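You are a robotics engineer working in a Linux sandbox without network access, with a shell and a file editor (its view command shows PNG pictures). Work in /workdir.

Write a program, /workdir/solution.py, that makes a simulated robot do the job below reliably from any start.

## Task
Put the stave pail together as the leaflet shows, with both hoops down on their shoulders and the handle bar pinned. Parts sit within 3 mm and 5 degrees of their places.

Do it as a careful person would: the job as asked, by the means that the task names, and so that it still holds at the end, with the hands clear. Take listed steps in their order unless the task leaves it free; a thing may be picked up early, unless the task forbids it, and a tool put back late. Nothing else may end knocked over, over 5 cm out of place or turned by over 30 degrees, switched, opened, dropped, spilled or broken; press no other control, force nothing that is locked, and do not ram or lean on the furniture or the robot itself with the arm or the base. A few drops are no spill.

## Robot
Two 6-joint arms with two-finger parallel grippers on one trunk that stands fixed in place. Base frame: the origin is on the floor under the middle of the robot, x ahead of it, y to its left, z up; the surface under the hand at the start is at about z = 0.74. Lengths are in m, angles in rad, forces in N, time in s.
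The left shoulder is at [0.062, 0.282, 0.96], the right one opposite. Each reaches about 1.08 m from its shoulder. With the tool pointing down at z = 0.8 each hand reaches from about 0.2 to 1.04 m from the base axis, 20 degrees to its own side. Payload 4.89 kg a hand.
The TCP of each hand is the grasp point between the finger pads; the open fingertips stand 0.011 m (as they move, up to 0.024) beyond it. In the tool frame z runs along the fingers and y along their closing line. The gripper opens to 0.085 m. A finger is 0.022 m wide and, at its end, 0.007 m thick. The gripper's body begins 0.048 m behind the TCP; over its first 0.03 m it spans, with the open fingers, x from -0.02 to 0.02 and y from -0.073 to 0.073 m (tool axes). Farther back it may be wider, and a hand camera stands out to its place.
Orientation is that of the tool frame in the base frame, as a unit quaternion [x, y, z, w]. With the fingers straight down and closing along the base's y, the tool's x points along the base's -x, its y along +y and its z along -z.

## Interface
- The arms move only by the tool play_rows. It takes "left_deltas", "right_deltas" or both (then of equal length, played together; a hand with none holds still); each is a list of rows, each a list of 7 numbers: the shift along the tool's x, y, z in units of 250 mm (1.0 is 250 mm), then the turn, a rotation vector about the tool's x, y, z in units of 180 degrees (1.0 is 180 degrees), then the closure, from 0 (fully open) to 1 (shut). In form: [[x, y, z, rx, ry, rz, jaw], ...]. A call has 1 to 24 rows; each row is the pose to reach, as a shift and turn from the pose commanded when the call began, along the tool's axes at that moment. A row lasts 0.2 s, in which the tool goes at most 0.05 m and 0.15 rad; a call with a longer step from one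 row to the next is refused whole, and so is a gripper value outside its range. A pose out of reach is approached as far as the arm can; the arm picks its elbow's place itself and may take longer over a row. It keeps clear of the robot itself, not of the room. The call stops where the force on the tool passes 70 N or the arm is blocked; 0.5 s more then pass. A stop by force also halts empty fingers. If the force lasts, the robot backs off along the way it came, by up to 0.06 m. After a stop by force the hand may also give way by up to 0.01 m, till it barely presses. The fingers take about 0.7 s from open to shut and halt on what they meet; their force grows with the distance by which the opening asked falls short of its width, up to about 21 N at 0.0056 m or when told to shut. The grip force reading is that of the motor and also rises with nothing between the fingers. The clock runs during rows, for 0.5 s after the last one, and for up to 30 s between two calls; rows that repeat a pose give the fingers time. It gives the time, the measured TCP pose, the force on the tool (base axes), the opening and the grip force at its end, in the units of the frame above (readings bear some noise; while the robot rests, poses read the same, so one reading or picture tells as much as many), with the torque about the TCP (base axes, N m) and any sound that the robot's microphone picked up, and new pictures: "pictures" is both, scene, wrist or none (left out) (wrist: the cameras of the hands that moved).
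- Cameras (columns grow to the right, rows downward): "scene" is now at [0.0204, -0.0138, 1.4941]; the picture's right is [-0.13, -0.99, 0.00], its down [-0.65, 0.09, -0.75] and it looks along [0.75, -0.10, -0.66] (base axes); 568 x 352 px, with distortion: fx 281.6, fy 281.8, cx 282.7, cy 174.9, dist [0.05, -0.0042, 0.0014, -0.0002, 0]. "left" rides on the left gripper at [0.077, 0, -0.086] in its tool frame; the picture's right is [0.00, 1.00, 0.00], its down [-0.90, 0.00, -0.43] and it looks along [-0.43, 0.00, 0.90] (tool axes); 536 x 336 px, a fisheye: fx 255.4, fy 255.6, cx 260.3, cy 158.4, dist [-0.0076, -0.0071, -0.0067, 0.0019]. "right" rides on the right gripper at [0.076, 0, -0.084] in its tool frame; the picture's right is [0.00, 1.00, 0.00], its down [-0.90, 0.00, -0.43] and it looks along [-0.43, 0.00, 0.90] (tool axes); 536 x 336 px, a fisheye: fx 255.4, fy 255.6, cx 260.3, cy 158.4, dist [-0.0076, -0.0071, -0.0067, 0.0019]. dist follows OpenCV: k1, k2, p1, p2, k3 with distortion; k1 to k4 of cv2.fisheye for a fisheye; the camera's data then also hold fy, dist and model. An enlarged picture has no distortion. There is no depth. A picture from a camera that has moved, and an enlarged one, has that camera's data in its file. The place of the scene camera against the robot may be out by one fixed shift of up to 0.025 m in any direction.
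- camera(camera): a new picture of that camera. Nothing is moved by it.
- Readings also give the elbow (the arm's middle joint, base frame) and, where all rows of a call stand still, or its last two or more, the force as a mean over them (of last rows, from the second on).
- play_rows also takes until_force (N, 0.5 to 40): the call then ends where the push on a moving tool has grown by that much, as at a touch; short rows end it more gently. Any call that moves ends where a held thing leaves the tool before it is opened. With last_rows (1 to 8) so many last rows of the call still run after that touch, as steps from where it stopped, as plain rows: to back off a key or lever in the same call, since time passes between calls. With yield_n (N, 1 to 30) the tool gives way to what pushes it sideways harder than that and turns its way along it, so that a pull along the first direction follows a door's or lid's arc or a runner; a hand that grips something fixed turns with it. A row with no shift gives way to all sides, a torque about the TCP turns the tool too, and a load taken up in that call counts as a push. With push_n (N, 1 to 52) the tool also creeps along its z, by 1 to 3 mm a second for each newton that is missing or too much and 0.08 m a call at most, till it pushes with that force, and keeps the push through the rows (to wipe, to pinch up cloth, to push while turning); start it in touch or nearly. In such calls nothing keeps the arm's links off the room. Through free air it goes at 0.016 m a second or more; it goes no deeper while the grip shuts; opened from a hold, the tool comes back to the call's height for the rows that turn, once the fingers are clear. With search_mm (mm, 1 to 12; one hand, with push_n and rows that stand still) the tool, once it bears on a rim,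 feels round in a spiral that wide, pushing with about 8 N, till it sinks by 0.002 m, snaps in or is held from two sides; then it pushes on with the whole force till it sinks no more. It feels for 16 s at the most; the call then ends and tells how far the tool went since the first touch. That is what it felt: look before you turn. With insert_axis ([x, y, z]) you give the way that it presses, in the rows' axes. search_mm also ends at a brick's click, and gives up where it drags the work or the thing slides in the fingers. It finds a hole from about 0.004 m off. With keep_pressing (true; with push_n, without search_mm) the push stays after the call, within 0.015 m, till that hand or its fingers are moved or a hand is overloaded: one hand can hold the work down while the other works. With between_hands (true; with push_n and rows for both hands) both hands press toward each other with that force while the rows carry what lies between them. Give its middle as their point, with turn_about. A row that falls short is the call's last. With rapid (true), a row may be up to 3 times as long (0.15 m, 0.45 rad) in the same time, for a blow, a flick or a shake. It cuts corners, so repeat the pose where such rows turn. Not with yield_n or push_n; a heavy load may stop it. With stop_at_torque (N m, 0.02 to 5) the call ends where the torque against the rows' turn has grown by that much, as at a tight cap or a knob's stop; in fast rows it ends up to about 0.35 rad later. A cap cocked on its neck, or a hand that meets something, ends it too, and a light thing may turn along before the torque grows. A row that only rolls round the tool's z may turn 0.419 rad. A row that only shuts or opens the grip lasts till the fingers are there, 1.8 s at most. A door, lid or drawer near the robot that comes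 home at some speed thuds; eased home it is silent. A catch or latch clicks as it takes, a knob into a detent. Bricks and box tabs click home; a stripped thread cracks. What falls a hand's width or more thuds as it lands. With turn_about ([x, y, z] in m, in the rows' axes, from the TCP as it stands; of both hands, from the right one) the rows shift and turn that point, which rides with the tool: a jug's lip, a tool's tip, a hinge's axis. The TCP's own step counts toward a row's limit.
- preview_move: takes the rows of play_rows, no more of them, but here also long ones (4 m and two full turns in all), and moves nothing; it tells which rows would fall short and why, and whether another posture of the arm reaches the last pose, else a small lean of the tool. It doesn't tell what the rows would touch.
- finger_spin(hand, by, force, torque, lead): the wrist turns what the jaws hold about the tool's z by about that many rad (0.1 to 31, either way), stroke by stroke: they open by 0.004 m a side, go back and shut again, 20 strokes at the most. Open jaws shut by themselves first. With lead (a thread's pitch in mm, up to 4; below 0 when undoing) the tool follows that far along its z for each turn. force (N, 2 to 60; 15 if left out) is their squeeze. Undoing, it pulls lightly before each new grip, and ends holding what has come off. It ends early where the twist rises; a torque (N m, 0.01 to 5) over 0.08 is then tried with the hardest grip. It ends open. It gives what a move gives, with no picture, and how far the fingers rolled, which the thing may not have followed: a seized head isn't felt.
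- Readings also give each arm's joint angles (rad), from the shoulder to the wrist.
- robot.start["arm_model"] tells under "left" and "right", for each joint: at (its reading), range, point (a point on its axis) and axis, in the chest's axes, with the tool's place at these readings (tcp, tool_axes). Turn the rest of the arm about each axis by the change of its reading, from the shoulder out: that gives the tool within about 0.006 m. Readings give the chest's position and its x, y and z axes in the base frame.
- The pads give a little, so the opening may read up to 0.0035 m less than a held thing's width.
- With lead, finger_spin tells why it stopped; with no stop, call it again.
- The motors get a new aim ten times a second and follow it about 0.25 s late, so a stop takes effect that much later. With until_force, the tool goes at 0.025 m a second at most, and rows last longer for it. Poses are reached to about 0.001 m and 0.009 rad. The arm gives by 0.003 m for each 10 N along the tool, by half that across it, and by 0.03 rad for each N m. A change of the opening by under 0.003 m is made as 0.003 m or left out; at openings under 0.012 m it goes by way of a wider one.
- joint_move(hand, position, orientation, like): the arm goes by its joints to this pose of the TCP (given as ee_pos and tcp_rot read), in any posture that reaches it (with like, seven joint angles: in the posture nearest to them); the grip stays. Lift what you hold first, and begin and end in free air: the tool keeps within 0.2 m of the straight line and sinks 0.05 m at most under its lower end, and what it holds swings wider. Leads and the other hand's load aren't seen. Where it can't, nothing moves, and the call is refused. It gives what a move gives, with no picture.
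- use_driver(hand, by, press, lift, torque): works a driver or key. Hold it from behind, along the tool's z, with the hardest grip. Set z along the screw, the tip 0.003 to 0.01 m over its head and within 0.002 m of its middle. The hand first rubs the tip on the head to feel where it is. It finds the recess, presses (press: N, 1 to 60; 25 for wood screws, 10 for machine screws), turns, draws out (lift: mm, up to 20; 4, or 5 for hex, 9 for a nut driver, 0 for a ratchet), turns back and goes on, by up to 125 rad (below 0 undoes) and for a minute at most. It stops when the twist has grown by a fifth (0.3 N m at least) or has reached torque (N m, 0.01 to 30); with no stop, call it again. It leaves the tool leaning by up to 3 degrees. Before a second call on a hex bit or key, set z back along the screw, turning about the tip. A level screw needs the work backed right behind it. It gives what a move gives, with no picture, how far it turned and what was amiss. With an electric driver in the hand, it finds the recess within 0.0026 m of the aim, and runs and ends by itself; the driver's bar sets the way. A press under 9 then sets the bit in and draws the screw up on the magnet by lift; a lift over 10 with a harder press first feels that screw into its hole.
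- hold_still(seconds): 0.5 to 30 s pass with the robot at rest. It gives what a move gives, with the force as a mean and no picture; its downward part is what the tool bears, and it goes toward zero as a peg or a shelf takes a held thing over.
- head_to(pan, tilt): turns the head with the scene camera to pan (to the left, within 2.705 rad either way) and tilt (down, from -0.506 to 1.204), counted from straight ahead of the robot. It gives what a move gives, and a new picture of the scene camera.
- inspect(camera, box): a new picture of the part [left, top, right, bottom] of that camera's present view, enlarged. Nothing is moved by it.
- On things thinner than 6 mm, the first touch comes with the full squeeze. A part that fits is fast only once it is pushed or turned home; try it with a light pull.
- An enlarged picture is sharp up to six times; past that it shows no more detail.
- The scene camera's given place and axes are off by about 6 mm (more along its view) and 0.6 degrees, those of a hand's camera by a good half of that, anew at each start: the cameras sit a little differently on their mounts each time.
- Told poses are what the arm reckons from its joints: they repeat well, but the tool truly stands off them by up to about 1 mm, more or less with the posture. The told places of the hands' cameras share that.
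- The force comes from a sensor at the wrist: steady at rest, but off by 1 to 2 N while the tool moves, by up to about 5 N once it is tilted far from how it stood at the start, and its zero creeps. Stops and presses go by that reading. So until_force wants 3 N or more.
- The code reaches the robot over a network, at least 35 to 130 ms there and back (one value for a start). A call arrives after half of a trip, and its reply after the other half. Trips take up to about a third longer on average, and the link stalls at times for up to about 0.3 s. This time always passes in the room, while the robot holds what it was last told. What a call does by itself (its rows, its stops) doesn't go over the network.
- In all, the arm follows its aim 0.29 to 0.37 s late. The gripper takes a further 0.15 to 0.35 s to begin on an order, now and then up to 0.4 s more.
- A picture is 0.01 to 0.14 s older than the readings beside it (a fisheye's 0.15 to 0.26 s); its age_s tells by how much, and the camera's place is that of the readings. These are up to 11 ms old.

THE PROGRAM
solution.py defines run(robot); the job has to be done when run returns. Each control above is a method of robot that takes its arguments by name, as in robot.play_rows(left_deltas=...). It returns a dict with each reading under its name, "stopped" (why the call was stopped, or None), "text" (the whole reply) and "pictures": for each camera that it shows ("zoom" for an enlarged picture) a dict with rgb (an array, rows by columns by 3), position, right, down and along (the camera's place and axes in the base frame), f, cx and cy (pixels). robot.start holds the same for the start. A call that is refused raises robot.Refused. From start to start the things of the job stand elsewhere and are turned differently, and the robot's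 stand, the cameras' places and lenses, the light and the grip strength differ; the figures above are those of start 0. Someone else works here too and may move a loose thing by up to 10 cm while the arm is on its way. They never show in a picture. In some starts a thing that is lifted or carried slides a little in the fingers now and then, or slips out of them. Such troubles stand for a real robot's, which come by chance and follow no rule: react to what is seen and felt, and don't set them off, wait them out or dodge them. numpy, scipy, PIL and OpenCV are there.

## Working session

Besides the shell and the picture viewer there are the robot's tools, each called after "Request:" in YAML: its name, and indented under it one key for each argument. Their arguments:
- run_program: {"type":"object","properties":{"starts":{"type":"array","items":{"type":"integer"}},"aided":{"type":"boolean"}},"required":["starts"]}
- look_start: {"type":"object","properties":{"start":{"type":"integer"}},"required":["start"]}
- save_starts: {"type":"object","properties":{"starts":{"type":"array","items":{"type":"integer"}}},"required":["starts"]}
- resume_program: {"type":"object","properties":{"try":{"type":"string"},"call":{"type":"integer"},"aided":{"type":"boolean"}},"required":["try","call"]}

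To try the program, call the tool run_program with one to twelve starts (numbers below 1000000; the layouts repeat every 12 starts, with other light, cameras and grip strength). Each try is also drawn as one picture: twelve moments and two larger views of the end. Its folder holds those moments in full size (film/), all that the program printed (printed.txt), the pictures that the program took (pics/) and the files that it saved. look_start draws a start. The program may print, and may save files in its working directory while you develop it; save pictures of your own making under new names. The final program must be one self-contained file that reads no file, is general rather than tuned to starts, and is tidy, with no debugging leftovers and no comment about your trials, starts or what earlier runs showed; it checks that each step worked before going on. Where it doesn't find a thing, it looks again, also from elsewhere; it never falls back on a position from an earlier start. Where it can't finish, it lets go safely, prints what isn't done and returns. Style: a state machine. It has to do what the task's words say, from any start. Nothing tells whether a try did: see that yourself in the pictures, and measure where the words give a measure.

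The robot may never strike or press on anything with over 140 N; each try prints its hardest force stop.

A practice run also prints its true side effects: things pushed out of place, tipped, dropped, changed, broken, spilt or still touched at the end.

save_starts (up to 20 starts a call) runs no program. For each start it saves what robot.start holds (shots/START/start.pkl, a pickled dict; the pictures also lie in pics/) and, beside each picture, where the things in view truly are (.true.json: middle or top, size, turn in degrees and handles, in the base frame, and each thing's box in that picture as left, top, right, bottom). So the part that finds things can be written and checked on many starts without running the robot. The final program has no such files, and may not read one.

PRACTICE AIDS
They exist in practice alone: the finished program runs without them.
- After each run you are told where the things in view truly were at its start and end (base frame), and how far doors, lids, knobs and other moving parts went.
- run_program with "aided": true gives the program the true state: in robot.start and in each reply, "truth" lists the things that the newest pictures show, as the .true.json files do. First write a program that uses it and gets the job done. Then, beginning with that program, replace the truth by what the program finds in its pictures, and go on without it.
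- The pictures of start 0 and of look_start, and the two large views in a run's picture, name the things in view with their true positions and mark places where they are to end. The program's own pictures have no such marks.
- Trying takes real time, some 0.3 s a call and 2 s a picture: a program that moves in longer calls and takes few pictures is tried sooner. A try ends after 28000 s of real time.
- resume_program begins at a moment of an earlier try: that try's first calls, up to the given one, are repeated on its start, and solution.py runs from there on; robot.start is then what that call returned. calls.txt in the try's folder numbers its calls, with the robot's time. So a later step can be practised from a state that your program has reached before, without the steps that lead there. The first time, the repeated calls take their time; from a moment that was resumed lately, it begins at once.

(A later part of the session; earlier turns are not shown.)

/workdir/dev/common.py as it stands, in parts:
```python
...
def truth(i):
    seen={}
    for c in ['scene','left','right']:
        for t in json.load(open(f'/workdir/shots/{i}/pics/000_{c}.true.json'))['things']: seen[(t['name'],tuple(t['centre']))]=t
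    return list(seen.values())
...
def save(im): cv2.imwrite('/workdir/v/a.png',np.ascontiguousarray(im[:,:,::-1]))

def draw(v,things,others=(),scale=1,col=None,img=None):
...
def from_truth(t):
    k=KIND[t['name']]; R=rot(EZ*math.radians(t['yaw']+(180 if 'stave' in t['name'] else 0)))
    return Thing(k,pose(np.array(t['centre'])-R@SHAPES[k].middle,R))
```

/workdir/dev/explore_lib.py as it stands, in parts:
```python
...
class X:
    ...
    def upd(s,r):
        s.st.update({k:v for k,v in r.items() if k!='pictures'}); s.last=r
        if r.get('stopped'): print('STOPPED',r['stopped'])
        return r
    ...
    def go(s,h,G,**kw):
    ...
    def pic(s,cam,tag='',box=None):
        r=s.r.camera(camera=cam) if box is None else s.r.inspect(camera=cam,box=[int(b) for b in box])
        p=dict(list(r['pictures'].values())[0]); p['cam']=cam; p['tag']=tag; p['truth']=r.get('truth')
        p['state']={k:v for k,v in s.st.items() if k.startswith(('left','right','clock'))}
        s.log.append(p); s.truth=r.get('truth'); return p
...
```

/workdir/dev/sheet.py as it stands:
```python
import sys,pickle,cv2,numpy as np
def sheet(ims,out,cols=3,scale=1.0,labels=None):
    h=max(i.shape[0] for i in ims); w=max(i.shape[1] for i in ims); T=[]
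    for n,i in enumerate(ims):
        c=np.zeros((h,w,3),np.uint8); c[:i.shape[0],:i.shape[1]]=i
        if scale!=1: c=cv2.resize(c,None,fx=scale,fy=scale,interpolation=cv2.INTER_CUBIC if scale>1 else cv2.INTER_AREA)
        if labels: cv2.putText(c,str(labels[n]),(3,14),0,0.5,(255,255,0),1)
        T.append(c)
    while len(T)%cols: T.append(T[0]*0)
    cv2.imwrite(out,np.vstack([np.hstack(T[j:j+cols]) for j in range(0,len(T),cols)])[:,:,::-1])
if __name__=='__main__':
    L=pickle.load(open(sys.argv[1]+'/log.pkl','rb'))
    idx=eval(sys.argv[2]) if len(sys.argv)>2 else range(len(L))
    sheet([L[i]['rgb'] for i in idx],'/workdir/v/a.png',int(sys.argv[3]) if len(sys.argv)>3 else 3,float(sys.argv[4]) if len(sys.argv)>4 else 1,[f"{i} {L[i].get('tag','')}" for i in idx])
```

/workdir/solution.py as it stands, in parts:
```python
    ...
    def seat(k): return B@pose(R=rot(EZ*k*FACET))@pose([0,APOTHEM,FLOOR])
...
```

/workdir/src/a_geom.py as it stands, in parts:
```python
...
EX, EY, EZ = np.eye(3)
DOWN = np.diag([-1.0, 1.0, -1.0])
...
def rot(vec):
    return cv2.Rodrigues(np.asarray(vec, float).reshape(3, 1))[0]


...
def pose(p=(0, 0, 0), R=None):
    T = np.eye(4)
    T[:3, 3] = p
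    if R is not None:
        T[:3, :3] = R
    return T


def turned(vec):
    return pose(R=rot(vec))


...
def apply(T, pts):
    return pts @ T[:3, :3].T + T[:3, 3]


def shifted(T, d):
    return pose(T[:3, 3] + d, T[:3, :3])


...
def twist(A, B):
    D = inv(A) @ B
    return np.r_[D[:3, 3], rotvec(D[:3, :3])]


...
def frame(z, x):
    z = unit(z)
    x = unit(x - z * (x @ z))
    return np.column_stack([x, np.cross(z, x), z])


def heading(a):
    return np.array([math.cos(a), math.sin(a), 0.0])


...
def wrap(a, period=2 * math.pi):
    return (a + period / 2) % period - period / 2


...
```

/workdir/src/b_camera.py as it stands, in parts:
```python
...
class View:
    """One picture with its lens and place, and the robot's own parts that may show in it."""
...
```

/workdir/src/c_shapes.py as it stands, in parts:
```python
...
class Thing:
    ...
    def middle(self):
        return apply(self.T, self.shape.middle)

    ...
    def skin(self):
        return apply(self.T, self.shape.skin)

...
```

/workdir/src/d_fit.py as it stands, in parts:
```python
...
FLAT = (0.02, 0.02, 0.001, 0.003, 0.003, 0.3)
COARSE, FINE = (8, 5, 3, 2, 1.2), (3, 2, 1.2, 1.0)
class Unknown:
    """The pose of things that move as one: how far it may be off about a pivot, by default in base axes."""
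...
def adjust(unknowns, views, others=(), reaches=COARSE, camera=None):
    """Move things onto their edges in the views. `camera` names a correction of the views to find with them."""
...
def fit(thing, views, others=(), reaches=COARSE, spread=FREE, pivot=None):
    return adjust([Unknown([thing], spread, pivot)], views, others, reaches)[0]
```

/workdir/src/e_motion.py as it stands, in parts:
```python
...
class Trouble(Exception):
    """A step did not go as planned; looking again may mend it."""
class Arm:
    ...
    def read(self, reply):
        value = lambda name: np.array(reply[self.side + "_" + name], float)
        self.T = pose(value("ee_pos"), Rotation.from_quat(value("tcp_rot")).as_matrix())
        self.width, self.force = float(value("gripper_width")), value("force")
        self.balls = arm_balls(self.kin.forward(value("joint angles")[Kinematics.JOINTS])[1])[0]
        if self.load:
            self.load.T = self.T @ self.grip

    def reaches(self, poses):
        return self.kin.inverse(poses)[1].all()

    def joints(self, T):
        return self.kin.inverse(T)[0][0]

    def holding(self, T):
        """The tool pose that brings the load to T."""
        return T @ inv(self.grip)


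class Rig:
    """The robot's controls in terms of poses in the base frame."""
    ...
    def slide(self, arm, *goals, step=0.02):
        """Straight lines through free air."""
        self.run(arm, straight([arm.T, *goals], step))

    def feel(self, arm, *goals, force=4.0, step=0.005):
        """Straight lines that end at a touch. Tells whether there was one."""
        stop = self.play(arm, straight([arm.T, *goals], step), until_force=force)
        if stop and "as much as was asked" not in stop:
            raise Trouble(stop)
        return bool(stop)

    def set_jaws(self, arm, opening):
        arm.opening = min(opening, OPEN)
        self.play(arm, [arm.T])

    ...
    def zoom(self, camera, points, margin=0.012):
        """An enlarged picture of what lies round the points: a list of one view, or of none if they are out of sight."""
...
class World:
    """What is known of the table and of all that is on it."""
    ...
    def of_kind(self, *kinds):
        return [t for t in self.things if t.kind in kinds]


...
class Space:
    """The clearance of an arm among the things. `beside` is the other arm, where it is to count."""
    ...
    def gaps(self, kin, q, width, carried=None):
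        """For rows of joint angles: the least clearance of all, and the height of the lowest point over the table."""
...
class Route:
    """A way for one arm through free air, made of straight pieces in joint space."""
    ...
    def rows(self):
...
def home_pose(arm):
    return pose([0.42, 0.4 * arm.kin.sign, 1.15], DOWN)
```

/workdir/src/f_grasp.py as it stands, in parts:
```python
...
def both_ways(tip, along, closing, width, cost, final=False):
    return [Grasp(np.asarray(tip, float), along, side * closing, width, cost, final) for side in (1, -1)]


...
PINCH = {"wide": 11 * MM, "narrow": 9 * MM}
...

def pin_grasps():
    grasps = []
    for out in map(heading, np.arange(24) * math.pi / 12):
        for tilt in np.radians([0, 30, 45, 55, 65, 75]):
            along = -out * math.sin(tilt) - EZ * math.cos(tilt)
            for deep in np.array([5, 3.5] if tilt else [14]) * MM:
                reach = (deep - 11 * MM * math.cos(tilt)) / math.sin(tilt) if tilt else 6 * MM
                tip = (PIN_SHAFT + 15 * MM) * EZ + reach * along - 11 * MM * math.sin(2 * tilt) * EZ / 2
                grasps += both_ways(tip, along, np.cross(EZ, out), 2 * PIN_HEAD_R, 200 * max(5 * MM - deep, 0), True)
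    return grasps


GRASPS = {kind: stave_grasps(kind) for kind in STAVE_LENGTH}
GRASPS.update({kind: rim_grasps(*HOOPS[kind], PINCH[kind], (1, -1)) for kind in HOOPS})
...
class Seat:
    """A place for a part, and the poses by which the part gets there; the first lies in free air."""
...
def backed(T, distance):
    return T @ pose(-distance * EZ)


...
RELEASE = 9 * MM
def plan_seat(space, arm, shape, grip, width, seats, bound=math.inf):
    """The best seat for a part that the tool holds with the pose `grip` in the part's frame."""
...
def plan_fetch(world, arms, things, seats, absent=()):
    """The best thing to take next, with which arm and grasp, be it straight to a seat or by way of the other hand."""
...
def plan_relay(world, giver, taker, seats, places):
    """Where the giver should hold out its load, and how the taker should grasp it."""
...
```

```bash
cd /workdir && python3 - <<'E'
s=open('src/f_grasp.py').read()
a=s.index("def pin_grasps():"); b=s.index("GRASPS = {kind")
s=s[:a]+'''def pin_grasps():
    grasps = []
    for out in map(heading, np.arange(24) * math.pi / 12):
        closing = np.cross(EZ, out)
        grasps += both_ways((PIN_SHAFT + 15 * MM) * EZ, -EZ, closing, 2 * PIN_HEAD_R, 0.0, True)
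        for tilt, deep in itertools.product(np.radians([35, 45, 55, 65, 75]), (5.2 * MM, 4 * MM)):
            tip = (11 * MM * math.cos(tilt) - deep) * out + (PIN_SHAFT + 3 * MM + 11 * MM * math.sin(tilt)) * EZ
            grasps += both_ways(tip, -out * math.sin(tilt) - EZ * math.cos(tilt), closing, 2 * PIN_HEAD_R,
                                300 * (5.2 * MM - deep), True)
    return grasps


'''+s[b:]
open('src/f_grasp.py','w').write(s)
E
cat > src/h_job.py <<'E'
from f_grasp import *  # dev

# --------------------------------------------------------------------- pail

LONG_SLOTS, FAR_SLOTS, NEAR_SLOTS = (0, 6), (7, 8, 9, 10, 11), (1, 2, 3, 4, 5)
STEPS = [("long", LONG_SLOTS), ("short", FAR_SLOTS), ("short", NEAR_SLOTS),
         ("wide", ("wide",)), ("narrow", ("narrow",)), ("bar", ("bar",)), ("pin", ("pin",))]
STAVE_TOP = FLOOR + STAVE_LENGTH["short"]
HOOP_Z = {"wide": FLOOR + SHOULDERS[0], "narrow": FLOOR + SHOULDERS[1]}
BAR_Y = STAVE_RADII[2] + 1.5 * MM + BAR_NECK


class Pail:
    """The bottom and the parts put on it so far. The bottom's y points to the left long stave."""

    def __init__(self, bottom):
        self.bottom = bottom
        self.parts = {}

    @property
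    def members(self):
        return [self.bottom, *self.parts.values()]

    def next_step(self):
        for kind, slots in STEPS:
            free = [slot for slot in slots if slot not in self.parts]
            if free:
                return kind, free
        return None, []

    def place(self, slot):
        """Where the part for a slot is to end."""
        T = self.bottom.T
        if slot in HOOPS:
            return T @ pose(HOOP_Z[slot] * EZ)
        if slot == "bar":
            return T @ pose([0, BAR_Y, FLOOR + EYE_Z], rot(-math.pi / 2 * EZ))
        if slot == "pin":
            return pose(apply(self.parts["bar"].T, BAR_HOLE * EX) + (BAR_SIDE / 2 - PIN_SHAFT) * EZ, T[:3, :3])
        return T @ turned(slot * FACET * EZ) @ pose([0, APOTHEM + 0.4 * MM, FLOOR])

    def stave_seats(self, slot, free):
        T = self.place(slot)
        hover = T @ pose(19 * MM * EZ)
        beside = [self.parts.get((slot + side) % FACETS) for side in (1, -1)]
        cost = 3.0 * (all(beside) and len(free) > 1) + 1.0 * (not any(p and p.kind == "long" for p in beside))
        starts = [(hover @ pose([0, 0.025, 0.006]), 0.4), (hover @ pose(0.115 * EZ), 0.8)]
        if not any(beside):
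            starts.append((hover @ pose(0.012 * EZ), 0.0))
        for side, part in zip((1, -1), beside):
            if any(beside) and not part:
                starts.append((self.place(slot + 0.5 * side) @ pose(0.027 * EZ), 0.0))
        return [Seat(slot, [start, hover, T], cost + extra) for start, extra in starts]

    def seats(self, kind, free):
        if kind in STAVE_LENGTH:
            return [seat for slot in free for seat in self.stave_seats(slot, free)]
        T = self.place(kind)
        if kind == "bar":
            travel = BAR_Y + BAR_END + STAVE_RADII[2]
            ends = [T, T @ turned(math.pi * EX)]
            return [Seat(kind, [end @ pose(-(travel + back) * EX) for back in (0.015, 0.004)] + [end]) for end in ends]
        ends = [T @ turned(k * math.pi / 12 * EZ) for k in range(24)]
        if kind == "pin":
            return [Seat(kind, [shifted(end, (PIN_SHAFT + up) * EZ) for up in (0.02, 0.004)] + [end]) for end in ends]
        height = HOOPS[kind][1]
        heights = [FLOOR + STAVE_LENGTH["long"] + 0.012, STAVE_TOP + 0.004, STAVE_TOP + 0.0035 + PINCH[kind] - height]
        ends += [end @ pose(height * EZ, rot(math.pi * EX)) for end in ends]
        return [Seat(kind, [shifted(end, (z - HOOP_Z[kind]) * EZ) for z in heights]) for end in ends]


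# ------------------------------------------------------------- state machine

IN_HAND = (0.004, 0.0005, 0.004, 0.02, 0.08, 0.02)
NUDGED = (0.004, 0.004, 0.0003, 0.002, 0.002, 0.03)
SEATED = (0.001, 0.001, 0.001, 0.02, 0.02, 0.03)
SEEN = 0.4


class Job:
    """Each state is a method that does one step and gives the next state."""

    def __init__(self, robot):
        self.rig = Rig(robot)
        self.world = World()
        self.pail = None
        self.plan = None
        self.arm = None

    def run(self):
        state = self.survey
        while state:
            state = state()

    # ---- helpers

    def space(self, arm, skip=()):
        return Space(self.world, [arm.load, *skip], self.rig.other(arm))

    def travel(self, arm, goal):
        if max(gap(arm.T, goal)) > 0.002:
            self.rig.run(arm, Route(self.space(arm), arm, goal).rows())

    def make_room(self, arm):
        other = self.rig.other(arm)
        self.travel(other, home_pose(other))

    def stand_off(self, arm, T, direction, distances):
        """The first pose along a direction that is well clear of the things, else the farthest that can be had."""
        space, best = self.space(arm), shifted(T, distances[0] * direction)
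        carried = apply(arm.grip, arm.load.shape.sparse) if arm.load else None
        width = arm.width if arm.load else arm.opening
        before = -math.inf
        for distance in distances:
            goal = shifted(T, distance * direction)
            clearance = space.gaps(arm.kin, arm.joints(goal), width, carried)[0][0]
            if not arm.reaches(goal) or clearance < min(before - MM, 5 * MM):
                break
            best, before = goal, clearance
            if clearance > 0.016:
                break
        return best

    def look(self, arm, points):
        return self.rig.zoom(arm.side, points) + self.rig.zoom("scene", points)

    def held(self, arm):
        return Unknown([arm.load], IN_HAND, arm.T @ pose(0.01 * EZ))

    def measure_load(self, arm, with_pail=False):
        """Find how the load lies in the hand, and where the pail stands against it."""
        load, points = arm.load, arm.load.skin[::20]
        unknowns = [self.held(arm)]
        if with_pail:
            points = np.vstack([points] + [t.skin[::100] for t in self.pail.members])
            unknowns.append(Unknown(self.pail.members, NUDGED))
        views = self.look(arm, points)
        adjust(unknowns, views, self.world.things, (6, 4, 2.5, 1.5, 1.2, 1.0), "jitter")
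        arm.grip = inv(arm.T) @ load.T
        if load.score < SEEN:
            raise Trouble(f"the {load.kind} part is not seen in the hand")
        return views

    def grasp(self, arm, thing, grasp, T):
        self.rig.slide(arm, backed(T, 0.022))
        if self.rig.feel(arm, T, force=6):
            raise Trouble(f"the fingers met something on the way to the {thing.kind} part")
        self.rig.set_jaws(arm, 0.0)
        if abs(arm.width - grasp.width) > 3 * MM:
            raise Trouble(f"the fingers did not close on the {thing.kind} part")

    def release(self, arm):
        arm.load = None
        self.rig.set_jaws(arm, arm.width + RELEASE)
        self.rig.slide(arm, self.stand_off(arm, arm.T, -arm.T[:3, 2], (0.04, 0.06, 0.09, 0.12)))

    def seats(self):
        return self.pail.seats(*self.pail.next_step())

    # ---- states

    def choose(self):
        kind, free = self.pail.next_step()
        if not kind:
            return self.finish
        loose = [t for t in self.world.of_kind(kind) if t not in self.pail.members]
        self.plan = plan_fetch(self.world, self.rig.arms, loose, self.seats())
        if not self.plan:
            raise Trouble(f"no {kind} part can be taken")
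        self.arm = self.plan.arm
        return self.pick

    def pick(self):
        arm, thing, grasp = self.arm, self.plan.thing, self.plan.grasp
        self.make_room(arm)
        arm.opening = self.plan.opening
        start = self.stand_off(arm, thing.T @ grasp.T, -(thing.T @ grasp.T)[:3, 2], (0.05, 0.08, 0.11, 0.14))
        self.travel(arm, start)
        views = self.look(arm, thing.skin[::20])
        adjust([Unknown([thing], (0.004, 0.004, 0.001, 0.01, 0.01, 0.08))], views, self.world.things, camera="jitter")
        if thing.score < SEEN:
            raise Trouble(f"the {thing.kind} part is not where it was")
        T = thing.T @ grasp.T
        self.rig.slide(arm, backed(T, gap(start, T)[0]))
        self.grasp(arm, thing, grasp, T)
        arm.load, arm.grip = thing, inv(grasp.T)
        self.rig.slide(arm, self.stand_off(arm, arm.T, EZ, (0.03, 0.06, 0.1, 0.14)))
        self.measure_load(arm)
        return self.carry if grasp.final else self.hand_over

    def hand_over(self):
        giver, taker, thing = self.arm, self.rig.other(self.arm), self.arm.load
        x = self.world.table[0, 0] + 0.1
        places = [np.array([x, self.pail.bottom.T[1, 3] + y, 1.02]) for y in (-0.17, 0.17)]
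        relay = plan_relay(self.world, giver, taker, self.seats(), places)
        if not relay:
            raise Trouble("no way to hand the part over")
        self.travel(giver, giver.holding(relay.held))
        taker.opening = relay.grasp.width + 20 * MM
        self.travel(taker, backed(thing.T @ relay.grasp.T, 0.06))
        views = self.look(giver, thing.skin[::20]) + self.rig.zoom(taker.side, thing.skin[::20])
        adjust([self.held(giver)], views, self.world.things, camera="jitter")
        giver.grip = inv(giver.T) @ thing.T
        T = thing.T @ relay.grasp.T
        self.rig.slide(taker, backed(T, 0.06))
        self.grasp(taker, thing, relay.grasp, T)
        giver.load, taker.load, taker.grip = None, thing, inv(relay.grasp.T)
        self.rig.set_jaws(giver, giver.width + 12 * MM)
        self.rig.slide(giver, backed(giver.T, 0.06))
        self.arm = taker
        self.make_room(taker)
        self.measure_load(taker)
        return self.carry

    def carry(self):
        arm = self.arm
        seating = plan_seat(Space(self.world, [arm.load]), arm, arm.load.shape, inv(arm.grip), arm.width, self.seats())
        if not seating:
            raise Trouble("the part can't be seated as it is held")
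        self.way = inv(self.pail.bottom.T) @ seating.seat.way
        self.slot = seating.seat.name
        self.travel(arm, arm.holding(seating.seat.way[0]))
        self.measure_load(arm, with_pail=True)
        return {"wide": self.lay_hoop, "narrow": self.lay_hoop, "bar": self.thread_bar, "pin": self.set_pin}.get(self.slot, self.set_stave)

    def goal(self, k):
        return self.arm.holding(self.pail.bottom.T @ self.way[k])

    def set_stave(self):
        arm, stave = self.arm, self.arm.load
        self.rig.slide(arm, self.goal(0), self.goal(1), step=0.01)
        self.measure_load(arm, with_pail=True)
        self.rig.feel(arm, self.goal(1), shifted(self.goal(2), -2 * MM * EZ), force=6)
        high = stave.T[2, 3] - self.pail.place(self.slot)[2, 3]
        if high > 2.5 * MM:
            raise Trouble("the stave stops short of the groove's floor")
        self.release(arm)
        views = self.look(arm, np.vstack([stave.skin[::20], self.pail.bottom.skin[::100]]))
        adjust([Unknown([stave], SEATED), Unknown(self.pail.members, NUDGED)], views, self.world.things, FINE, "jitter")
        self.pail.parts[self.slot] = stave
        return self.choose

    def lay_hoop(self):
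        return None

    def thread_bar(self):
        return None

    def set_pin(self):
        return None

    def finish(self):
        return None
E
cat > dev/devrun.py <<'E'
"""Dev harness: logs, checkpoints for resume_program, oracle survey."""
import sys, os, time, pickle, traceback, glob, importlib
sys.path.insert(0,'/workdir/src'); sys.path.insert(0,'/workdir/dev')
import h_job, d_fit, e_motion
from h_job import *
np.set_printoptions(precision=4,suppress=True,linewidth=200)
LOG=None; T0=time.process_time()
def log(*a):
    global LOG
    if LOG is None: LOG=open('log.txt','a')
    print(*a,file=LOG,flush=True)
class Proxy:
    def __init__(s,robot,n=0): s.r=robot; s.n=n; s.start=robot.start; s.Refused=robot.Refused; s.clock=0; s.truth=None; s.last=None
    def __getattr__(s,name):
        if name.startswith('__'): raise AttributeError(name)
        f=getattr(s.r,name)
        def call(**k):
            s.n+=1; r=f(**k); s.clock=r.get('clock',s.clock)
            if r.get('truth'): s.truth=r['truth']
            if 'clock' in r: s.last=r
            if r.get('stopped'): log('   stop',s.n,r['stopped'][:150])
            snd=[l for l in r['text'].split('\n') if 'sound' in l or 'heard' in l or 'microphone' in l]
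            if snd: log('   SOUND',s.n,snd)
            return r
        return call
def slim(v):
    import copy
    w=copy.copy(v); w.cache={k:x for k,x in v.cache.items() if k=='gain'}; return w
View.__getstate__=lambda s:{**s.__dict__,'cache':{k:x for k,x in s.cache.items() if k=='gain'}}
def _thing_state(s): return {**s.__dict__,'shape':None if s.kind in SHAPES else s.shape}
def _thing_set(s,d): s.__dict__.update(d); s.shape=s.shape or SHAPES[s.kind]
Thing.__getstate__=_thing_state; Thing.__setstate__=_thing_set
Rig.__getstate__=lambda s:{**s.__dict__,'robot':None}
def mm(d): return (np.asarray(d)*1000).round(1)
def install(job):
    """log every adjust with pictures"""
    orig=d_fit.adjust
    def adj(unknowns,views,others=(),*a,**k):
        if not job.verbose: return orig(unknowns,views,others,*a,**k)
        n=job.rig.robot.n
        pickle.dump((unknowns,views,list(others),a,k),open(f'adj_{n:04d}.pkl','wb'))
        r=orig(unknowns,views,others,*a,**k)
        log(f'   adj {n}',len(views),'views',' | '.join(f'{u.things[0].kind} {mm(twist(u.start,u.pivot))} s={u.things[0].score:.2f} v={u.things[0].visible:.0f}' for u in unknowns))
        return r
    h_job.adjust=adj
class DevJob(Job):
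    verbose=True
    def step(s,state):
        r=s.rig.robot
        pickle.dump((s,state.__name__),open(f'ck_{r.n:04d}.pkl','wb'))
        extra=''
        if state.__name__=='pick': p=s.plan; extra=f'{p.arm.side} {p.thing.kind} {p.thing.middle.round(3)} final={p.grasp.final} cost={p.cost:.1f} along={p.grasp.T[:3,2].round(2)} open={p.opening*1000:.0f}'
        if state.__name__.startswith('set_'): extra=f'slot {s.slot}'
        log(f'[{r.n}] t={r.clock:.0f} cpu={time.process_time()-T0:.0f} {state.__name__} {extra}')
        return state()
def resume(robot,run,call,cls=DevJob):
    job,name=pickle.load(open(f'/workdir/runs/{run}/ck_{call:04d}.pkl','rb'))
    job.__class__=cls; job.rig.robot=Proxy(robot,call)
    return job,getattr(job,name)
def drive(job,state,until=None):
    install(job)
    try:
        while state and not (until and until(job,state)): state=job.step(state)
    except Exception: log(traceback.format_exc()); print(traceback.format_exc()[-900:])
    print(''.join(open('log.txt').readlines()[-6:])[-700:])
E
cat > dev/oracle10.py <<'E'
from common import *
V,M=load('006_start10')
V7,M7=load('007_start10')
K,MT=pickle.load(open('cal007c.pkl','rb'))
for c in M: M[c].T=MT[c]
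print([k for k,_ in K])
th=[Thing(k,T_) for k,T_ in K if k not in('short','long')]
for t in truth(10):
    if 'stave' in t['name'] and t['tilt']==0: th.append(from_truth(t))
H=V[:-1]
best=[]
for a in range(0,360,15):
    for face in (1,-1):
        R=frame(heading(math.radians(a)),np.cross(face*EZ,heading(math.radians(a))))
        t=Thing('long',pose(np.array([0.891,-0.195,0.755])-R@SHAPES['long'].middle,R))
        if abs(wrap(math.radians(a+49),math.pi))<0.3: fit(t,H,th); fit(t,H,th); best.append((t.score,a,face,t))
best.sort(key=lambda b:-b[0]); print([(round(b[0],2),b[1],b[2]) for b in best[:8]]); th.append(best[0][3]); print(best[0][3].T,best[0][3].middle)
r=[t for t in th if t.kind=='rack']; print([t.T[:3,3] for t in r])
if len(r)<2:
    t=Thing('rack',pose([0.76,-0.2,0.74],rot(EZ*1.4))); 
    c=[]
    for x in (0.75,0.77):
        for y in (-0.21,-0.19):
            u=t.at(pose([x,y,0.74],rot(EZ*1.4))); fit(u,H,th,(20,12,8,5,3,2),FLAT); c.append(u)
    t=max(c,key=lambda u:u.score); print(t.score,t.T[:3,3]); th.append(t)
for t in th:
    if t.kind in('short','long') and t.T[2,2]>0.9: print(round(fit(t,H,th,spread=FLAT),2),end=' ')
pickle.dump(([(t.kind,t.T) for t in th],{c:M[c].T for c in M}),open('oracle10.pkl','wb'))
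sheet([draw(V[i],th) for i in (3,20,26)],'/workdir/v/a.png',3)
E
cd dev && python3 oracle10.py
```

```text
['bottom', 'short', 'short', 'short', 'short', 'short', 'short', 'short', 'short', 'long', 'short', 'short', 'wide', 'narrow', 'bar', 'rack', 'block', 'pin']
[(np.float64(0.24), 315, -1), (np.float64(0.2), 135, -1), (np.float64(0.17), 300, -1), (np.float64(0.16), 300, 1), (np.float64(0.16), 315, 1), (np.float64(0.15), 120, 1), (np.float64(0.15), 135, 1), (np.float64(0.12), 120, -1)]
[[-0.793  -0.0697  0.6053  0.8574]
 [-0.5855 -0.1874 -0.7887 -0.1338]
 [ 0.1684 -0.9798  0.1078  0.7476]
 [ 0.      0.      0.      1.    ]] [ 0.9107 -0.2055  0.7494]
[array([0.7712, 0.2555, 0.7399])]
0.3179451301239808 [ 0.7706 -0.1888  0.7406]
0.66 0.4 0.29 0.25 0.17 0.2 0.16 0.3 0.24 0.26 0.14 
```

View /workdir/v/a.png

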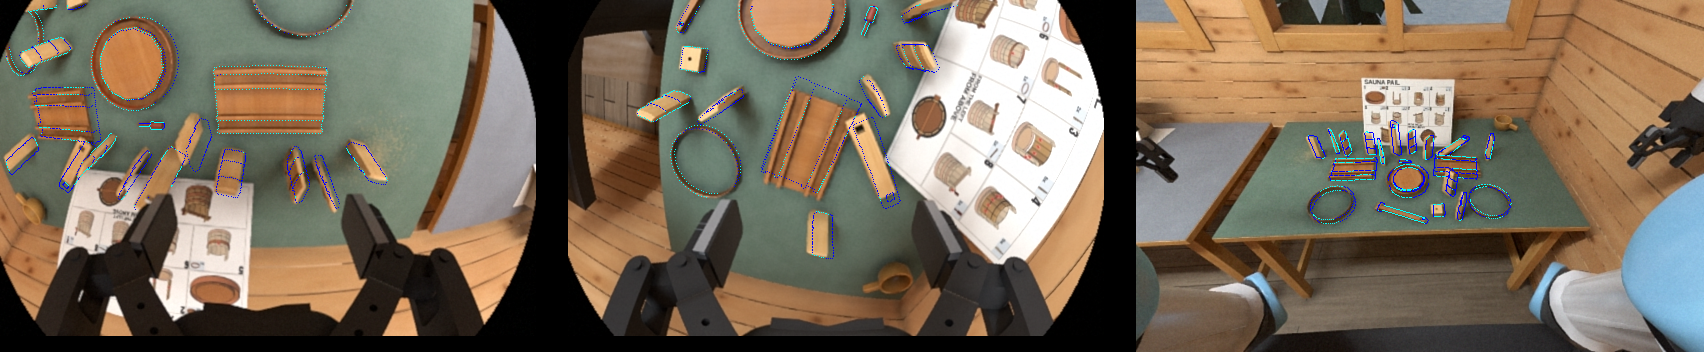

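```bash
cd /workdir/dev && cat ../runs/006_start10/solution.py | tail -22; cat > t3.py <<'E'
from common import *
V,M=load('006_start10')
K,MT=pickle.load(open('cal007c.pkl','rb'))
print({c:(twist(np.eye(4),MT[c])*1000).round(1) for c in MT})
th=[from_truth(t) for t in truth(10) if t['tilt']==0]
H=V[:-1]
s=adjust([Unknown([t],(0.001,0.001,0.0005,0.003,0.003,0.02)) for t in th],H,reaches=(12,8,8,5,3,2,1.5),camera='mount')
print(np.round(s,2)); print({c:(twist(np.eye(4),M[c].T)*1000).round(1) for c in MT})
for v in H: v.jitter.spread=(0.004,)*3+(0.01,)*3
s=adjust([Unknown([t],(0.001,0.001,0.0005,0.003,0.003,0.02)) for t in th],H,reaches=(12,8,8,5,3,2,1.5),camera='jitter')
print(np.round(s,2))
for i,v in enumerate(H): print(i,(twist(np.eye(4),v.jitter.T)*1000).round(1))
E
python3 t3.py
```

```text
import sys,os
sys.path.insert(0,'/workdir/dev')
from explore_lib import *
VIEWS=[(0.50,0.42,1.08,0,0),(0.50,0.10,1.08,0,0),(0.68,0.02,1.08,0,0.0),(0.72,0.24,1.08,0,0.1),(0.72,0.48,1.08,0,0.1),(0.86,0.40,1.08,0,0.1),(0.84,0.16,1.08,0,0.15),
       (0.78,0.10,1.08,1.3,0.0),(0.58,0.10,1.08,1.3,0.1),(0.80,0.30,1.08,2.6,0),(0.60,0.45,1.08,-1.5,0.1),(0.84,0.50,1.08,-1.5,0.1),(0.80,0.18,1.08,-1.5,0.1)]
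def run(robot):
    x=X(robot)
    x.go('right',pose([0.4,-0.55,1.1],DOWN))
    for h,s in (('left',1),('right',-1)):
        for (px_,py,pz,yaw,tilt) in VIEWS:
            x.go(h,pose([px_,s*py,pz],rot(EZ*s*yaw)@rot(-EY*tilt)@DOWN)); x.pic(h,'survey')
        x.go(h,pose([0.4,s*0.55,1.1],DOWN))
    x.pic('scene','scene')
    x.save()
{'left': array([ 1.8,  3.4, -3.9, -0.7, -7.8,  2.4]), 'right': array([-1.3,  3. , -1.2,  4.7,  9.4, -6.8]), 'scene': array([0., 0., 0., 0., 0., 0.])}
[0.53 0.73 0.77 0.76 0.32 0.3  0.42 0.4  0.39 0.29 0.45 0.36 0.75 0.34 0.65]
{'left': array([ 1.4,  2.9, -3.7, -4.3, -5.1,  1.7]), 'right': array([ 1.3,  1. ,  1.8, -1.5,  3.9, -5.7]), 'scene': array([0., 0., 0., 0., 0., 0.])}
[0.55 0.6  0.7  0.61 0.43 0.6  0.46 0.48 0.25 0.43 0.3  0.37 0.44 0.39 0.26]
0 [ 4.9  1.1 -5.1  6.9 -2.6  3.7]
1 [-1.4  0.8 -2.8  9.1  3.5  5.6]
2 [-0.9  0.8 -1.3 11.9  2.3  4.2]
3 [ 1.1  0.  -2.1  4.7 -2.7  4.5]
4 [ 3.1 -1.3 -0.9 -0.2 -6.8  3.6]
5 [-1.9 -1.9 -0.4  7.7 -0.4 -0.2]
6 [-3.3  0.1 -2.5  9.5  5.9  4.4]
7 [-3.  -2.3 -5.9 -8.2 22.  14.8]
8 [ 2.4 -0.6 -2.8 -2.1  4.5  4.7]
9 [-1.3  3.5  0.3 -0.5  1.8  1.3]
10 [ 0.4 -2.  -3.9 -1.4 -5.9  2.2]
11 [ 1.2 -2.3 -3.9 -0.4 -5.7  1.3]
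12 [ 1.2  1.7 -1.2  3.7 -8.4  2.5]
13 [-0.8 -2.8 -0.7  6.8  1.9  1.8]
14 [-0.8 -2.6 -3.   4.7  1.5  1.8]
15 [-0.5 -0.9 -2.5  8.7  2.7  3.1]
16 [-0.4 -1.2 -2.   8.6  2.3  0.9]
17 [-1.3 -1.9  0.1  2.6  5.9 -2.9]
18 [-6.6  2.9 -4.2  8.8  6.5 -8.1]
19 [ 1.1  2.3 -1.7 21.1 -0.6 -0.3]
20 [-3.6  3.4 -1.5 12.4 -6.1 -6.4]
21 [-2.4  2.4 -1.9  6.8 -7.4 -2.7]
22 [-2.1  0.8 -0.4 -7.9 -2.4 -6. ]
23 [ 0.3 -0.6  0.8 -1.4 10.8  3.2]
24 [ 1.4 -0.3  0.3  1.5  9.9  8.8]
25 [ 1.   1.2  0.  -2.8 14.2  3.2]
```

```bash
cd /workdir/dev && cat > t3.py <<'E'
from common import *
V,M=load('006_start10')
K,MT=pickle.load(open('cal007c.pkl','rb'))
for c in M: M[c].T=MT[c]
th=[from_truth(t) for t in truth(10) if t['tilt']==0]
for i in (2,3,20): print(V[i].dist,V[i].model,V[i].focal,V[i].centre,[ (t['name'],t['centre']) for t in V[i].truth][:3], V[i].state['clock'])
L=pickle.load(open('../runs/006_start10/log.pkl','rb')); print([p['age_s'] for p in L])
save(draw(V[2],th,scale=3))
E
python3 t3.py; head -8 ../runs/006_start10/calls.txt; cat ../runs/006_start10/printed.txt | head
```

```text
[-0.0076 -0.0071 -0.0067  0.0019] fisheye [255.4 255.6] [260.3 158.4] [('pail bottom', [0.689, 0.017, 0.754]), ('short stave', [0.515, -0.171, 0.8]), ('short stave', [0.846, -0.074, 0.8])] 10.1
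[-0.0076 -0.0071 -0.0067  0.0019] fisheye [255.4 255.6] [260.3 158.4] [('pail bottom', [0.689, 0.017, 0.754]), ('short stave', [0.515, -0.171, 0.8]), ('short stave', [0.846, -0.074, 0.8])] 12.3
[-0.0076 -0.0071 -0.0067  0.0019] fisheye [255.4 255.6] [260.3 158.4] [('pail bottom', [0.689, 0.017, 0.754]), ('short stave', [0.515, -0.171, 0.8]), ('short stave', [0.846, -0.074, 0.8])] 64.3
[0.217, 0.232, 0.215, 0.222, 0.214, 0.22, 0.223, 0.22, 0.202, 0.206, 0.229, 0.222, 0.204, 0.182, 0.154, 0.171, 0.173, 0.156, 0.163, 0.162, 0.154, 0.17, 0.161, 0.161, 0.153, 0.159, 0.046]
1 3.5 s play_rows
2 5.5 s play_rows
3 5.5 s camera
4 8.1 s play_rows
5 8.2 s camera
6 10.1 s play_rows
7 10.2 s camera
8 12.3 s play_rows
real time 83.22913908958435
```

View /workdir/v/a.png

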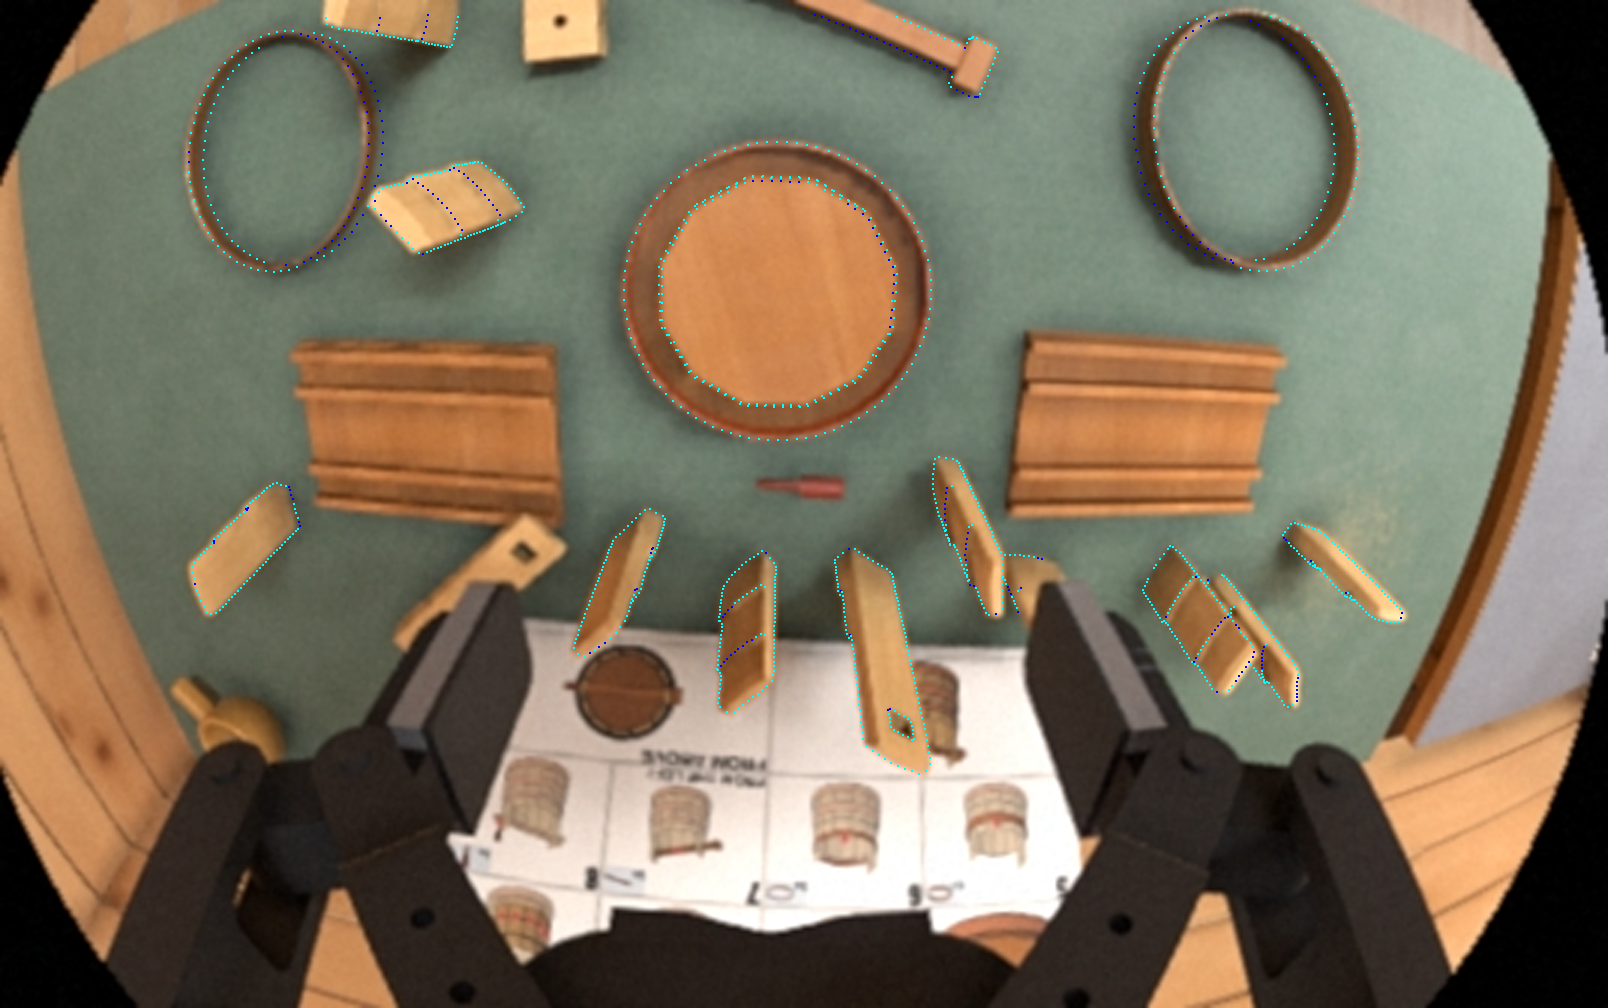

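```bash
cd /workdir/dev && cat > t3.py <<'E'
from common import *
V,M=load('006_start10')
K,MT=pickle.load(open('cal007c.pkl','rb'))
for c in M: M[c].T=MT[c]
th=[from_truth(t) for t in truth(10) if 'hoop' in t['name']]
a=draw(V[2],th,scale=6)
V7,M7=load('007_start10')
for c in M: M7[c].T=MT[c]
w=[v for v in V7 if v.tag=='wide']
print([(k,T[:3,3]) for k,T in K if k in('wide','narrow')],[t.T[:3,3] for t in th])
save(np.hstack([a[:600,340:800],a[:600,2240:2760],cv2.resize(draw(w[2],th,scale=2),(600,600))]))
E
python3 t3.py
cat > ../solution.py <<'E'
import sys,os
sys.path.insert(0,'/workdir/dev')
from explore_lib import *
def run(robot):
    x=X(robot); h='left'
    for k,(P,hold) in enumerate([((0.7,0.0,1.08),1),((0.6,0.45,1.08),1),((0.7,0.0,1.08),3),((0.6,0.45,1.08),5)]):
        G=pose(P,rot(EZ*(k%2)*1.2)@DOWN); x.go(h,G,hold=hold); T0=x.T(h)
        ps=[x.pic(h)]+[x.pic(h) for _ in range(4)]
        x.upd(robot.hold_still(seconds=1.0)); ps.append(x.pic(h))
        g=[cv2.cvtColor(p['rgb'],cv2.COLOR_RGB2GRAY).astype(np.float32)[20:180,140:400] for p in ps]
        print(hold,(twist(x.T(h),T0)*1000).round(1),(twist(G,x.T(h))*1000).round(1),[round(1000*np.linalg.norm(np.array(p['position'])-ps[-1]['position']),1) for p in ps],[np.round(cv2.phaseCorrelate(a,g[-1])[0],2).tolist() for a in g[:3]])
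E
```

```text
[('wide', array([0.579 , 0.3046, 0.7399])), ('narrow', array([ 0.5792, -0.2961,  0.7397]))] [array([0.579, 0.304, 0.74 ]), array([ 0.578 , -0.296 ,  0.7395])]
```

View /workdir/v/a.png

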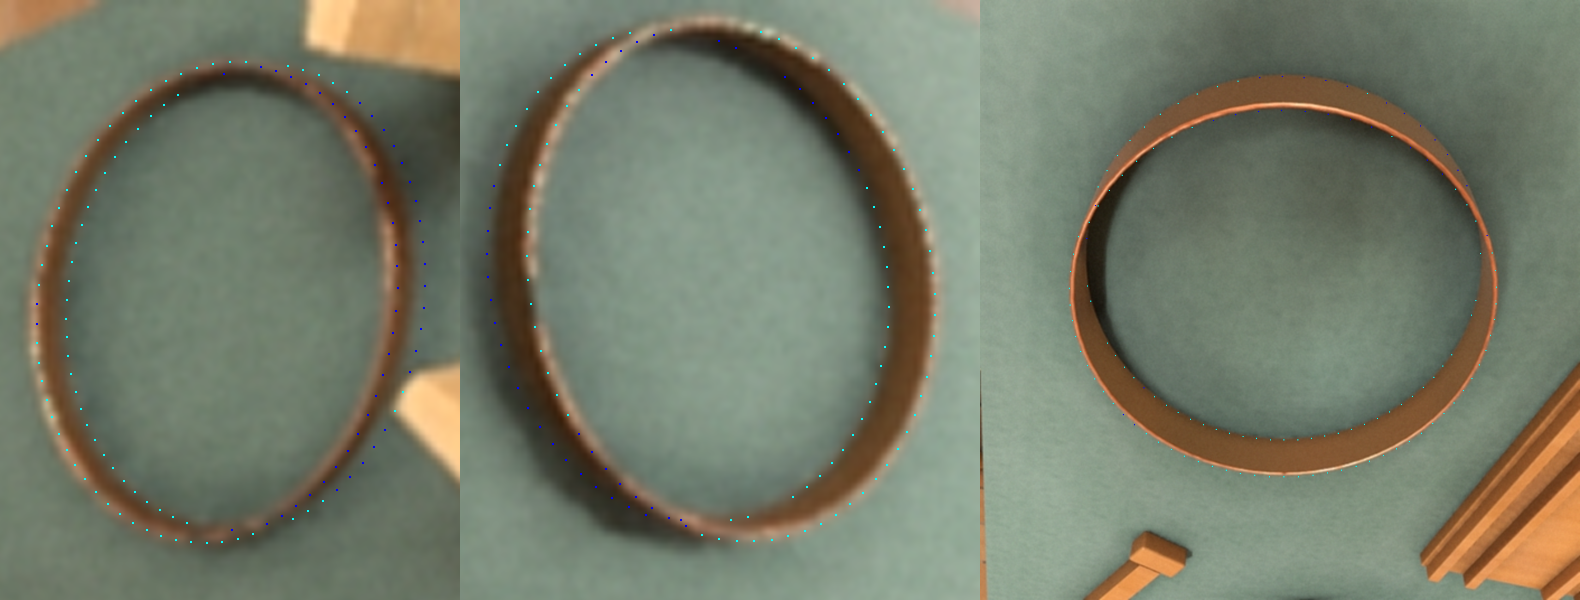

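Request:
run_program:
  starts: [10]
  aided: true

```text
start 10: the program ran to its end; ended at 23 s after 32 calls; force stops 0; side effects: none; picture: runs/010_start10/film.png
truly, at the start (base frame, m): pail bottom middle [0.689, 0.017, 0.754], turned -92.0 degrees; short stave middle [0.515, -0.171, 0.8], turned 173.0 degrees; short stave middle [0.846, -0.074, 0.8], turned 134.0 degrees; short stave middle [0.626, -0.144, 0.8], turned -139.0 degrees; long stave middle [0.891, -0.195, 0.755], turned -139.0 degrees; short stave middle [0.878, -0.003, 0.8], turned -44.0 degrees; short stave middle [0.831, -0.351, 0.8], turned -1.0 degrees; short stave middle [0.908, 0.351, 0.8], turned 24.0 degrees; short stave middle [0.858, 0.421, 0.8], turned 76.0 degrees; short stave middle [0.883, 0.294, 0.8], turned -20.0 degrees; long stave middle [0.874, 0.073, 0.829], turned 54.0 degrees; short stave middle [0.875, 0.186, 0.8], turned -102.0 degrees; short stave middle [0.813, 0.122, 0.8], turned 8.0 degrees; wide hoop middle [0.579, 0.304, 0.752], turned -4.0 degrees; narrow hoop middle [0.578, -0.296, 0.747], turned 176.0 degrees; handle bar middle [0.527, 0.04, 0.747], turned -112.0 degrees
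truly, at the end (base frame, m): pail bottom middle [0.689, 0.017, 0.754], turned -92.0 degrees; short stave middle [0.515, -0.171, 0.8], turned 173.0 degrees; short stave middle [0.846, -0.074, 0.8], turned 134.0 degrees; short stave middle [0.626, -0.144, 0.8], turned -139.0 degrees; long stave middle [0.891, -0.195, 0.755], turned -139.0 degrees; short stave middle [0.878, -0.003, 0.8], turned -44.0 degrees; short stave middle [0.831, -0.351, 0.8], turned -1.0 degrees; short stave middle [0.908, 0.351, 0.8], turned 24.0 degrees; short stave middle [0.858, 0.421, 0.8], turned 76.0 degrees; short stave middle [0.883, 0.294, 0.8], turned -20.0 degrees; long stave middle [0.874, 0.073, 0.829], turned 54.0 degrees; short stave middle [0.875, 0.186, 0.8], turned -102.0 degrees; short stave middle [0.813, 0.122, 0.8], turned 8.0 degrees; wide hoop middle [0.579, 0.304, 0.752], turned -4.0 degrees; narrow hoop middle [0.578, -0.296, 0.747], turned 176.0 degrees; handle bar middle [0.527, 0.04, 0.747], turned -112.0 degrees
1 [ 0.  -0.5  0.2 -2.   2.   0. ] [ 0.1  0.6 -0.1  2.  -2.   0. ] [np.float64(0.5), np.float64(0.5), np.float64(0.2), np.float64(0.1), np.float64(0.1), np.float64(0.0)] [[-0.27, -0.17], [-0.14, -0.12], [-0.1, -0.07]]
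1 [-0.1  0.   0.  -2.8  0.5  0. ] [ 0.7  0.2 -0.7 -3.3 -2.3  1.8] [np.float64(0.1), np.float64(0.4), np.float64(0.2), np.float64(0.1), np.float64(0.1), np.float64(0.0)] [[0.22, 0.1], [0.32, 0.1], [0.29, 0.13]]
3 [-0.  -0.1  0.1  0.   0.   0. ] [-1.4  0.4 -0.9  4.   4.  -4. ] [np.float64(0.1), np.float64(0.0), np.float64(0.0), np.float64(0.0), np.float64(0.0), np.float64(0.0)] [[-0.2, -0.05], [-0.06, -0.05], [-0.07, -0.01]]
5 [0. 0. 0. 0. 0. 0.] [ 0.1 -0.6 -0.7 -0.5 -2.8 -1. ] [np.float64(0.0), np.float64(0.0), np.float64(0.0), np.float64(0.0), np.float64(0.0), np.float64(0.0)] [[0.03, 0.04], [0.0, 0.02], [0.03, 0.01]]
```

```bash
cd /workdir/dev && cat > t3.py <<'E'
from common import *
V,M=load('006_start10')
K,MT=pickle.load(open('cal007c.pkl','rb'))
for c in M: M[c].T=MT[c]
th=[from_truth(t) for t in truth(10) if t['tilt']==0]
v=V[3]
print(v.told, v.hands[0][0], inv(v.hands[0][0])@v.told)
for v in V[:-1]: print((twist(inv(V[2].hands[0][0])@V[2].told, inv(v.hands[v.cam=='right'][0])@v.told)*1000).round(1),end=' ')
save(draw(V[3],th,scale=2)[:560])
E
python3 t3.py
```

```text
[[ 0.0014  0.8581  0.5135  0.6359]
 [ 1.     -0.0009 -0.0012  0.2409]
 [-0.0006  0.5135 -0.8581  1.1585]
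 [ 0.      0.      0.      1.    ]] [[-0.9956  0.0022  0.0939  0.7214]
 [ 0.0018  1.     -0.0041  0.2406]
 [-0.0939 -0.0039 -0.9956  1.0805]
 [ 0.      0.      0.      1.    ]] [[ 0.0004 -0.9025 -0.4307  0.0778]
 [ 1.     -0.0011  0.0033 -0.0002]
 [-0.0034 -0.4307  0.9025 -0.0857]
 [ 0.      0.      0.      1.    ]]
[-0.2  0.2  0.2  0.5  1.2  0.9] [-0.   0.1  0.5  1.4  0.6 -1.7] [0. 0. 0. 0. 0. 0.] [-0.7 -0.  -0.   0.7  2.3  0.1] [-0.2  0.4  0.   1.7  0.9 -1.1] [ 0.1  0.2  0.3  1.2  0.8 -1.5] [-0.2  0.1  0.4  1.2  1.1  0.1] [ 0.2  0.9  0.9 -1.6 -0.1 -1.6] [ 0.5  1.   0.5  0.6 -3.7 -0.7] [-0.5  1.3  0.9  0.7 -3.  -2.5] [-1.3  0.3  0.7  3.  -0.1 -1.7] [-1.6  1.  -0.1  3.1  1.8 -0. ] [-1.3  0.4  0.2  3.5 -0.2 -1.4] [-0.7  1.9  0.2 -1.4  1.8  0.4] [-0.5  1.8  0.5  0.5  2.   0.9] [-0.7  1.8  0.   1.  -0.7 -0.6] [-0.9  2.2  0.3  1.2  0.5 -0.4] [-0.4  1.8  0.2  1.2  0.7 -0.4] [-0.6  2.1  0.1  1.   1.  -1.7] [-0.8  2.   0.6  0.4  2.  -1.6] [ 0.5  1.3  0.1  2.2 -0.6 -0.9] [ 0.5  1.2  0.2  2.4 -0.8 -1. ] [-0.2  0.7 -0.9  3.9 -1.5 -1. ] [-1.6  1.  -0.1  0.3 -0.9 -0.9] [-1.1  1.  -0.4 -0.9 -1.2 -2.5] [-1.7  1.  -0.4 -1.8 -0.3 -1.6] 
```

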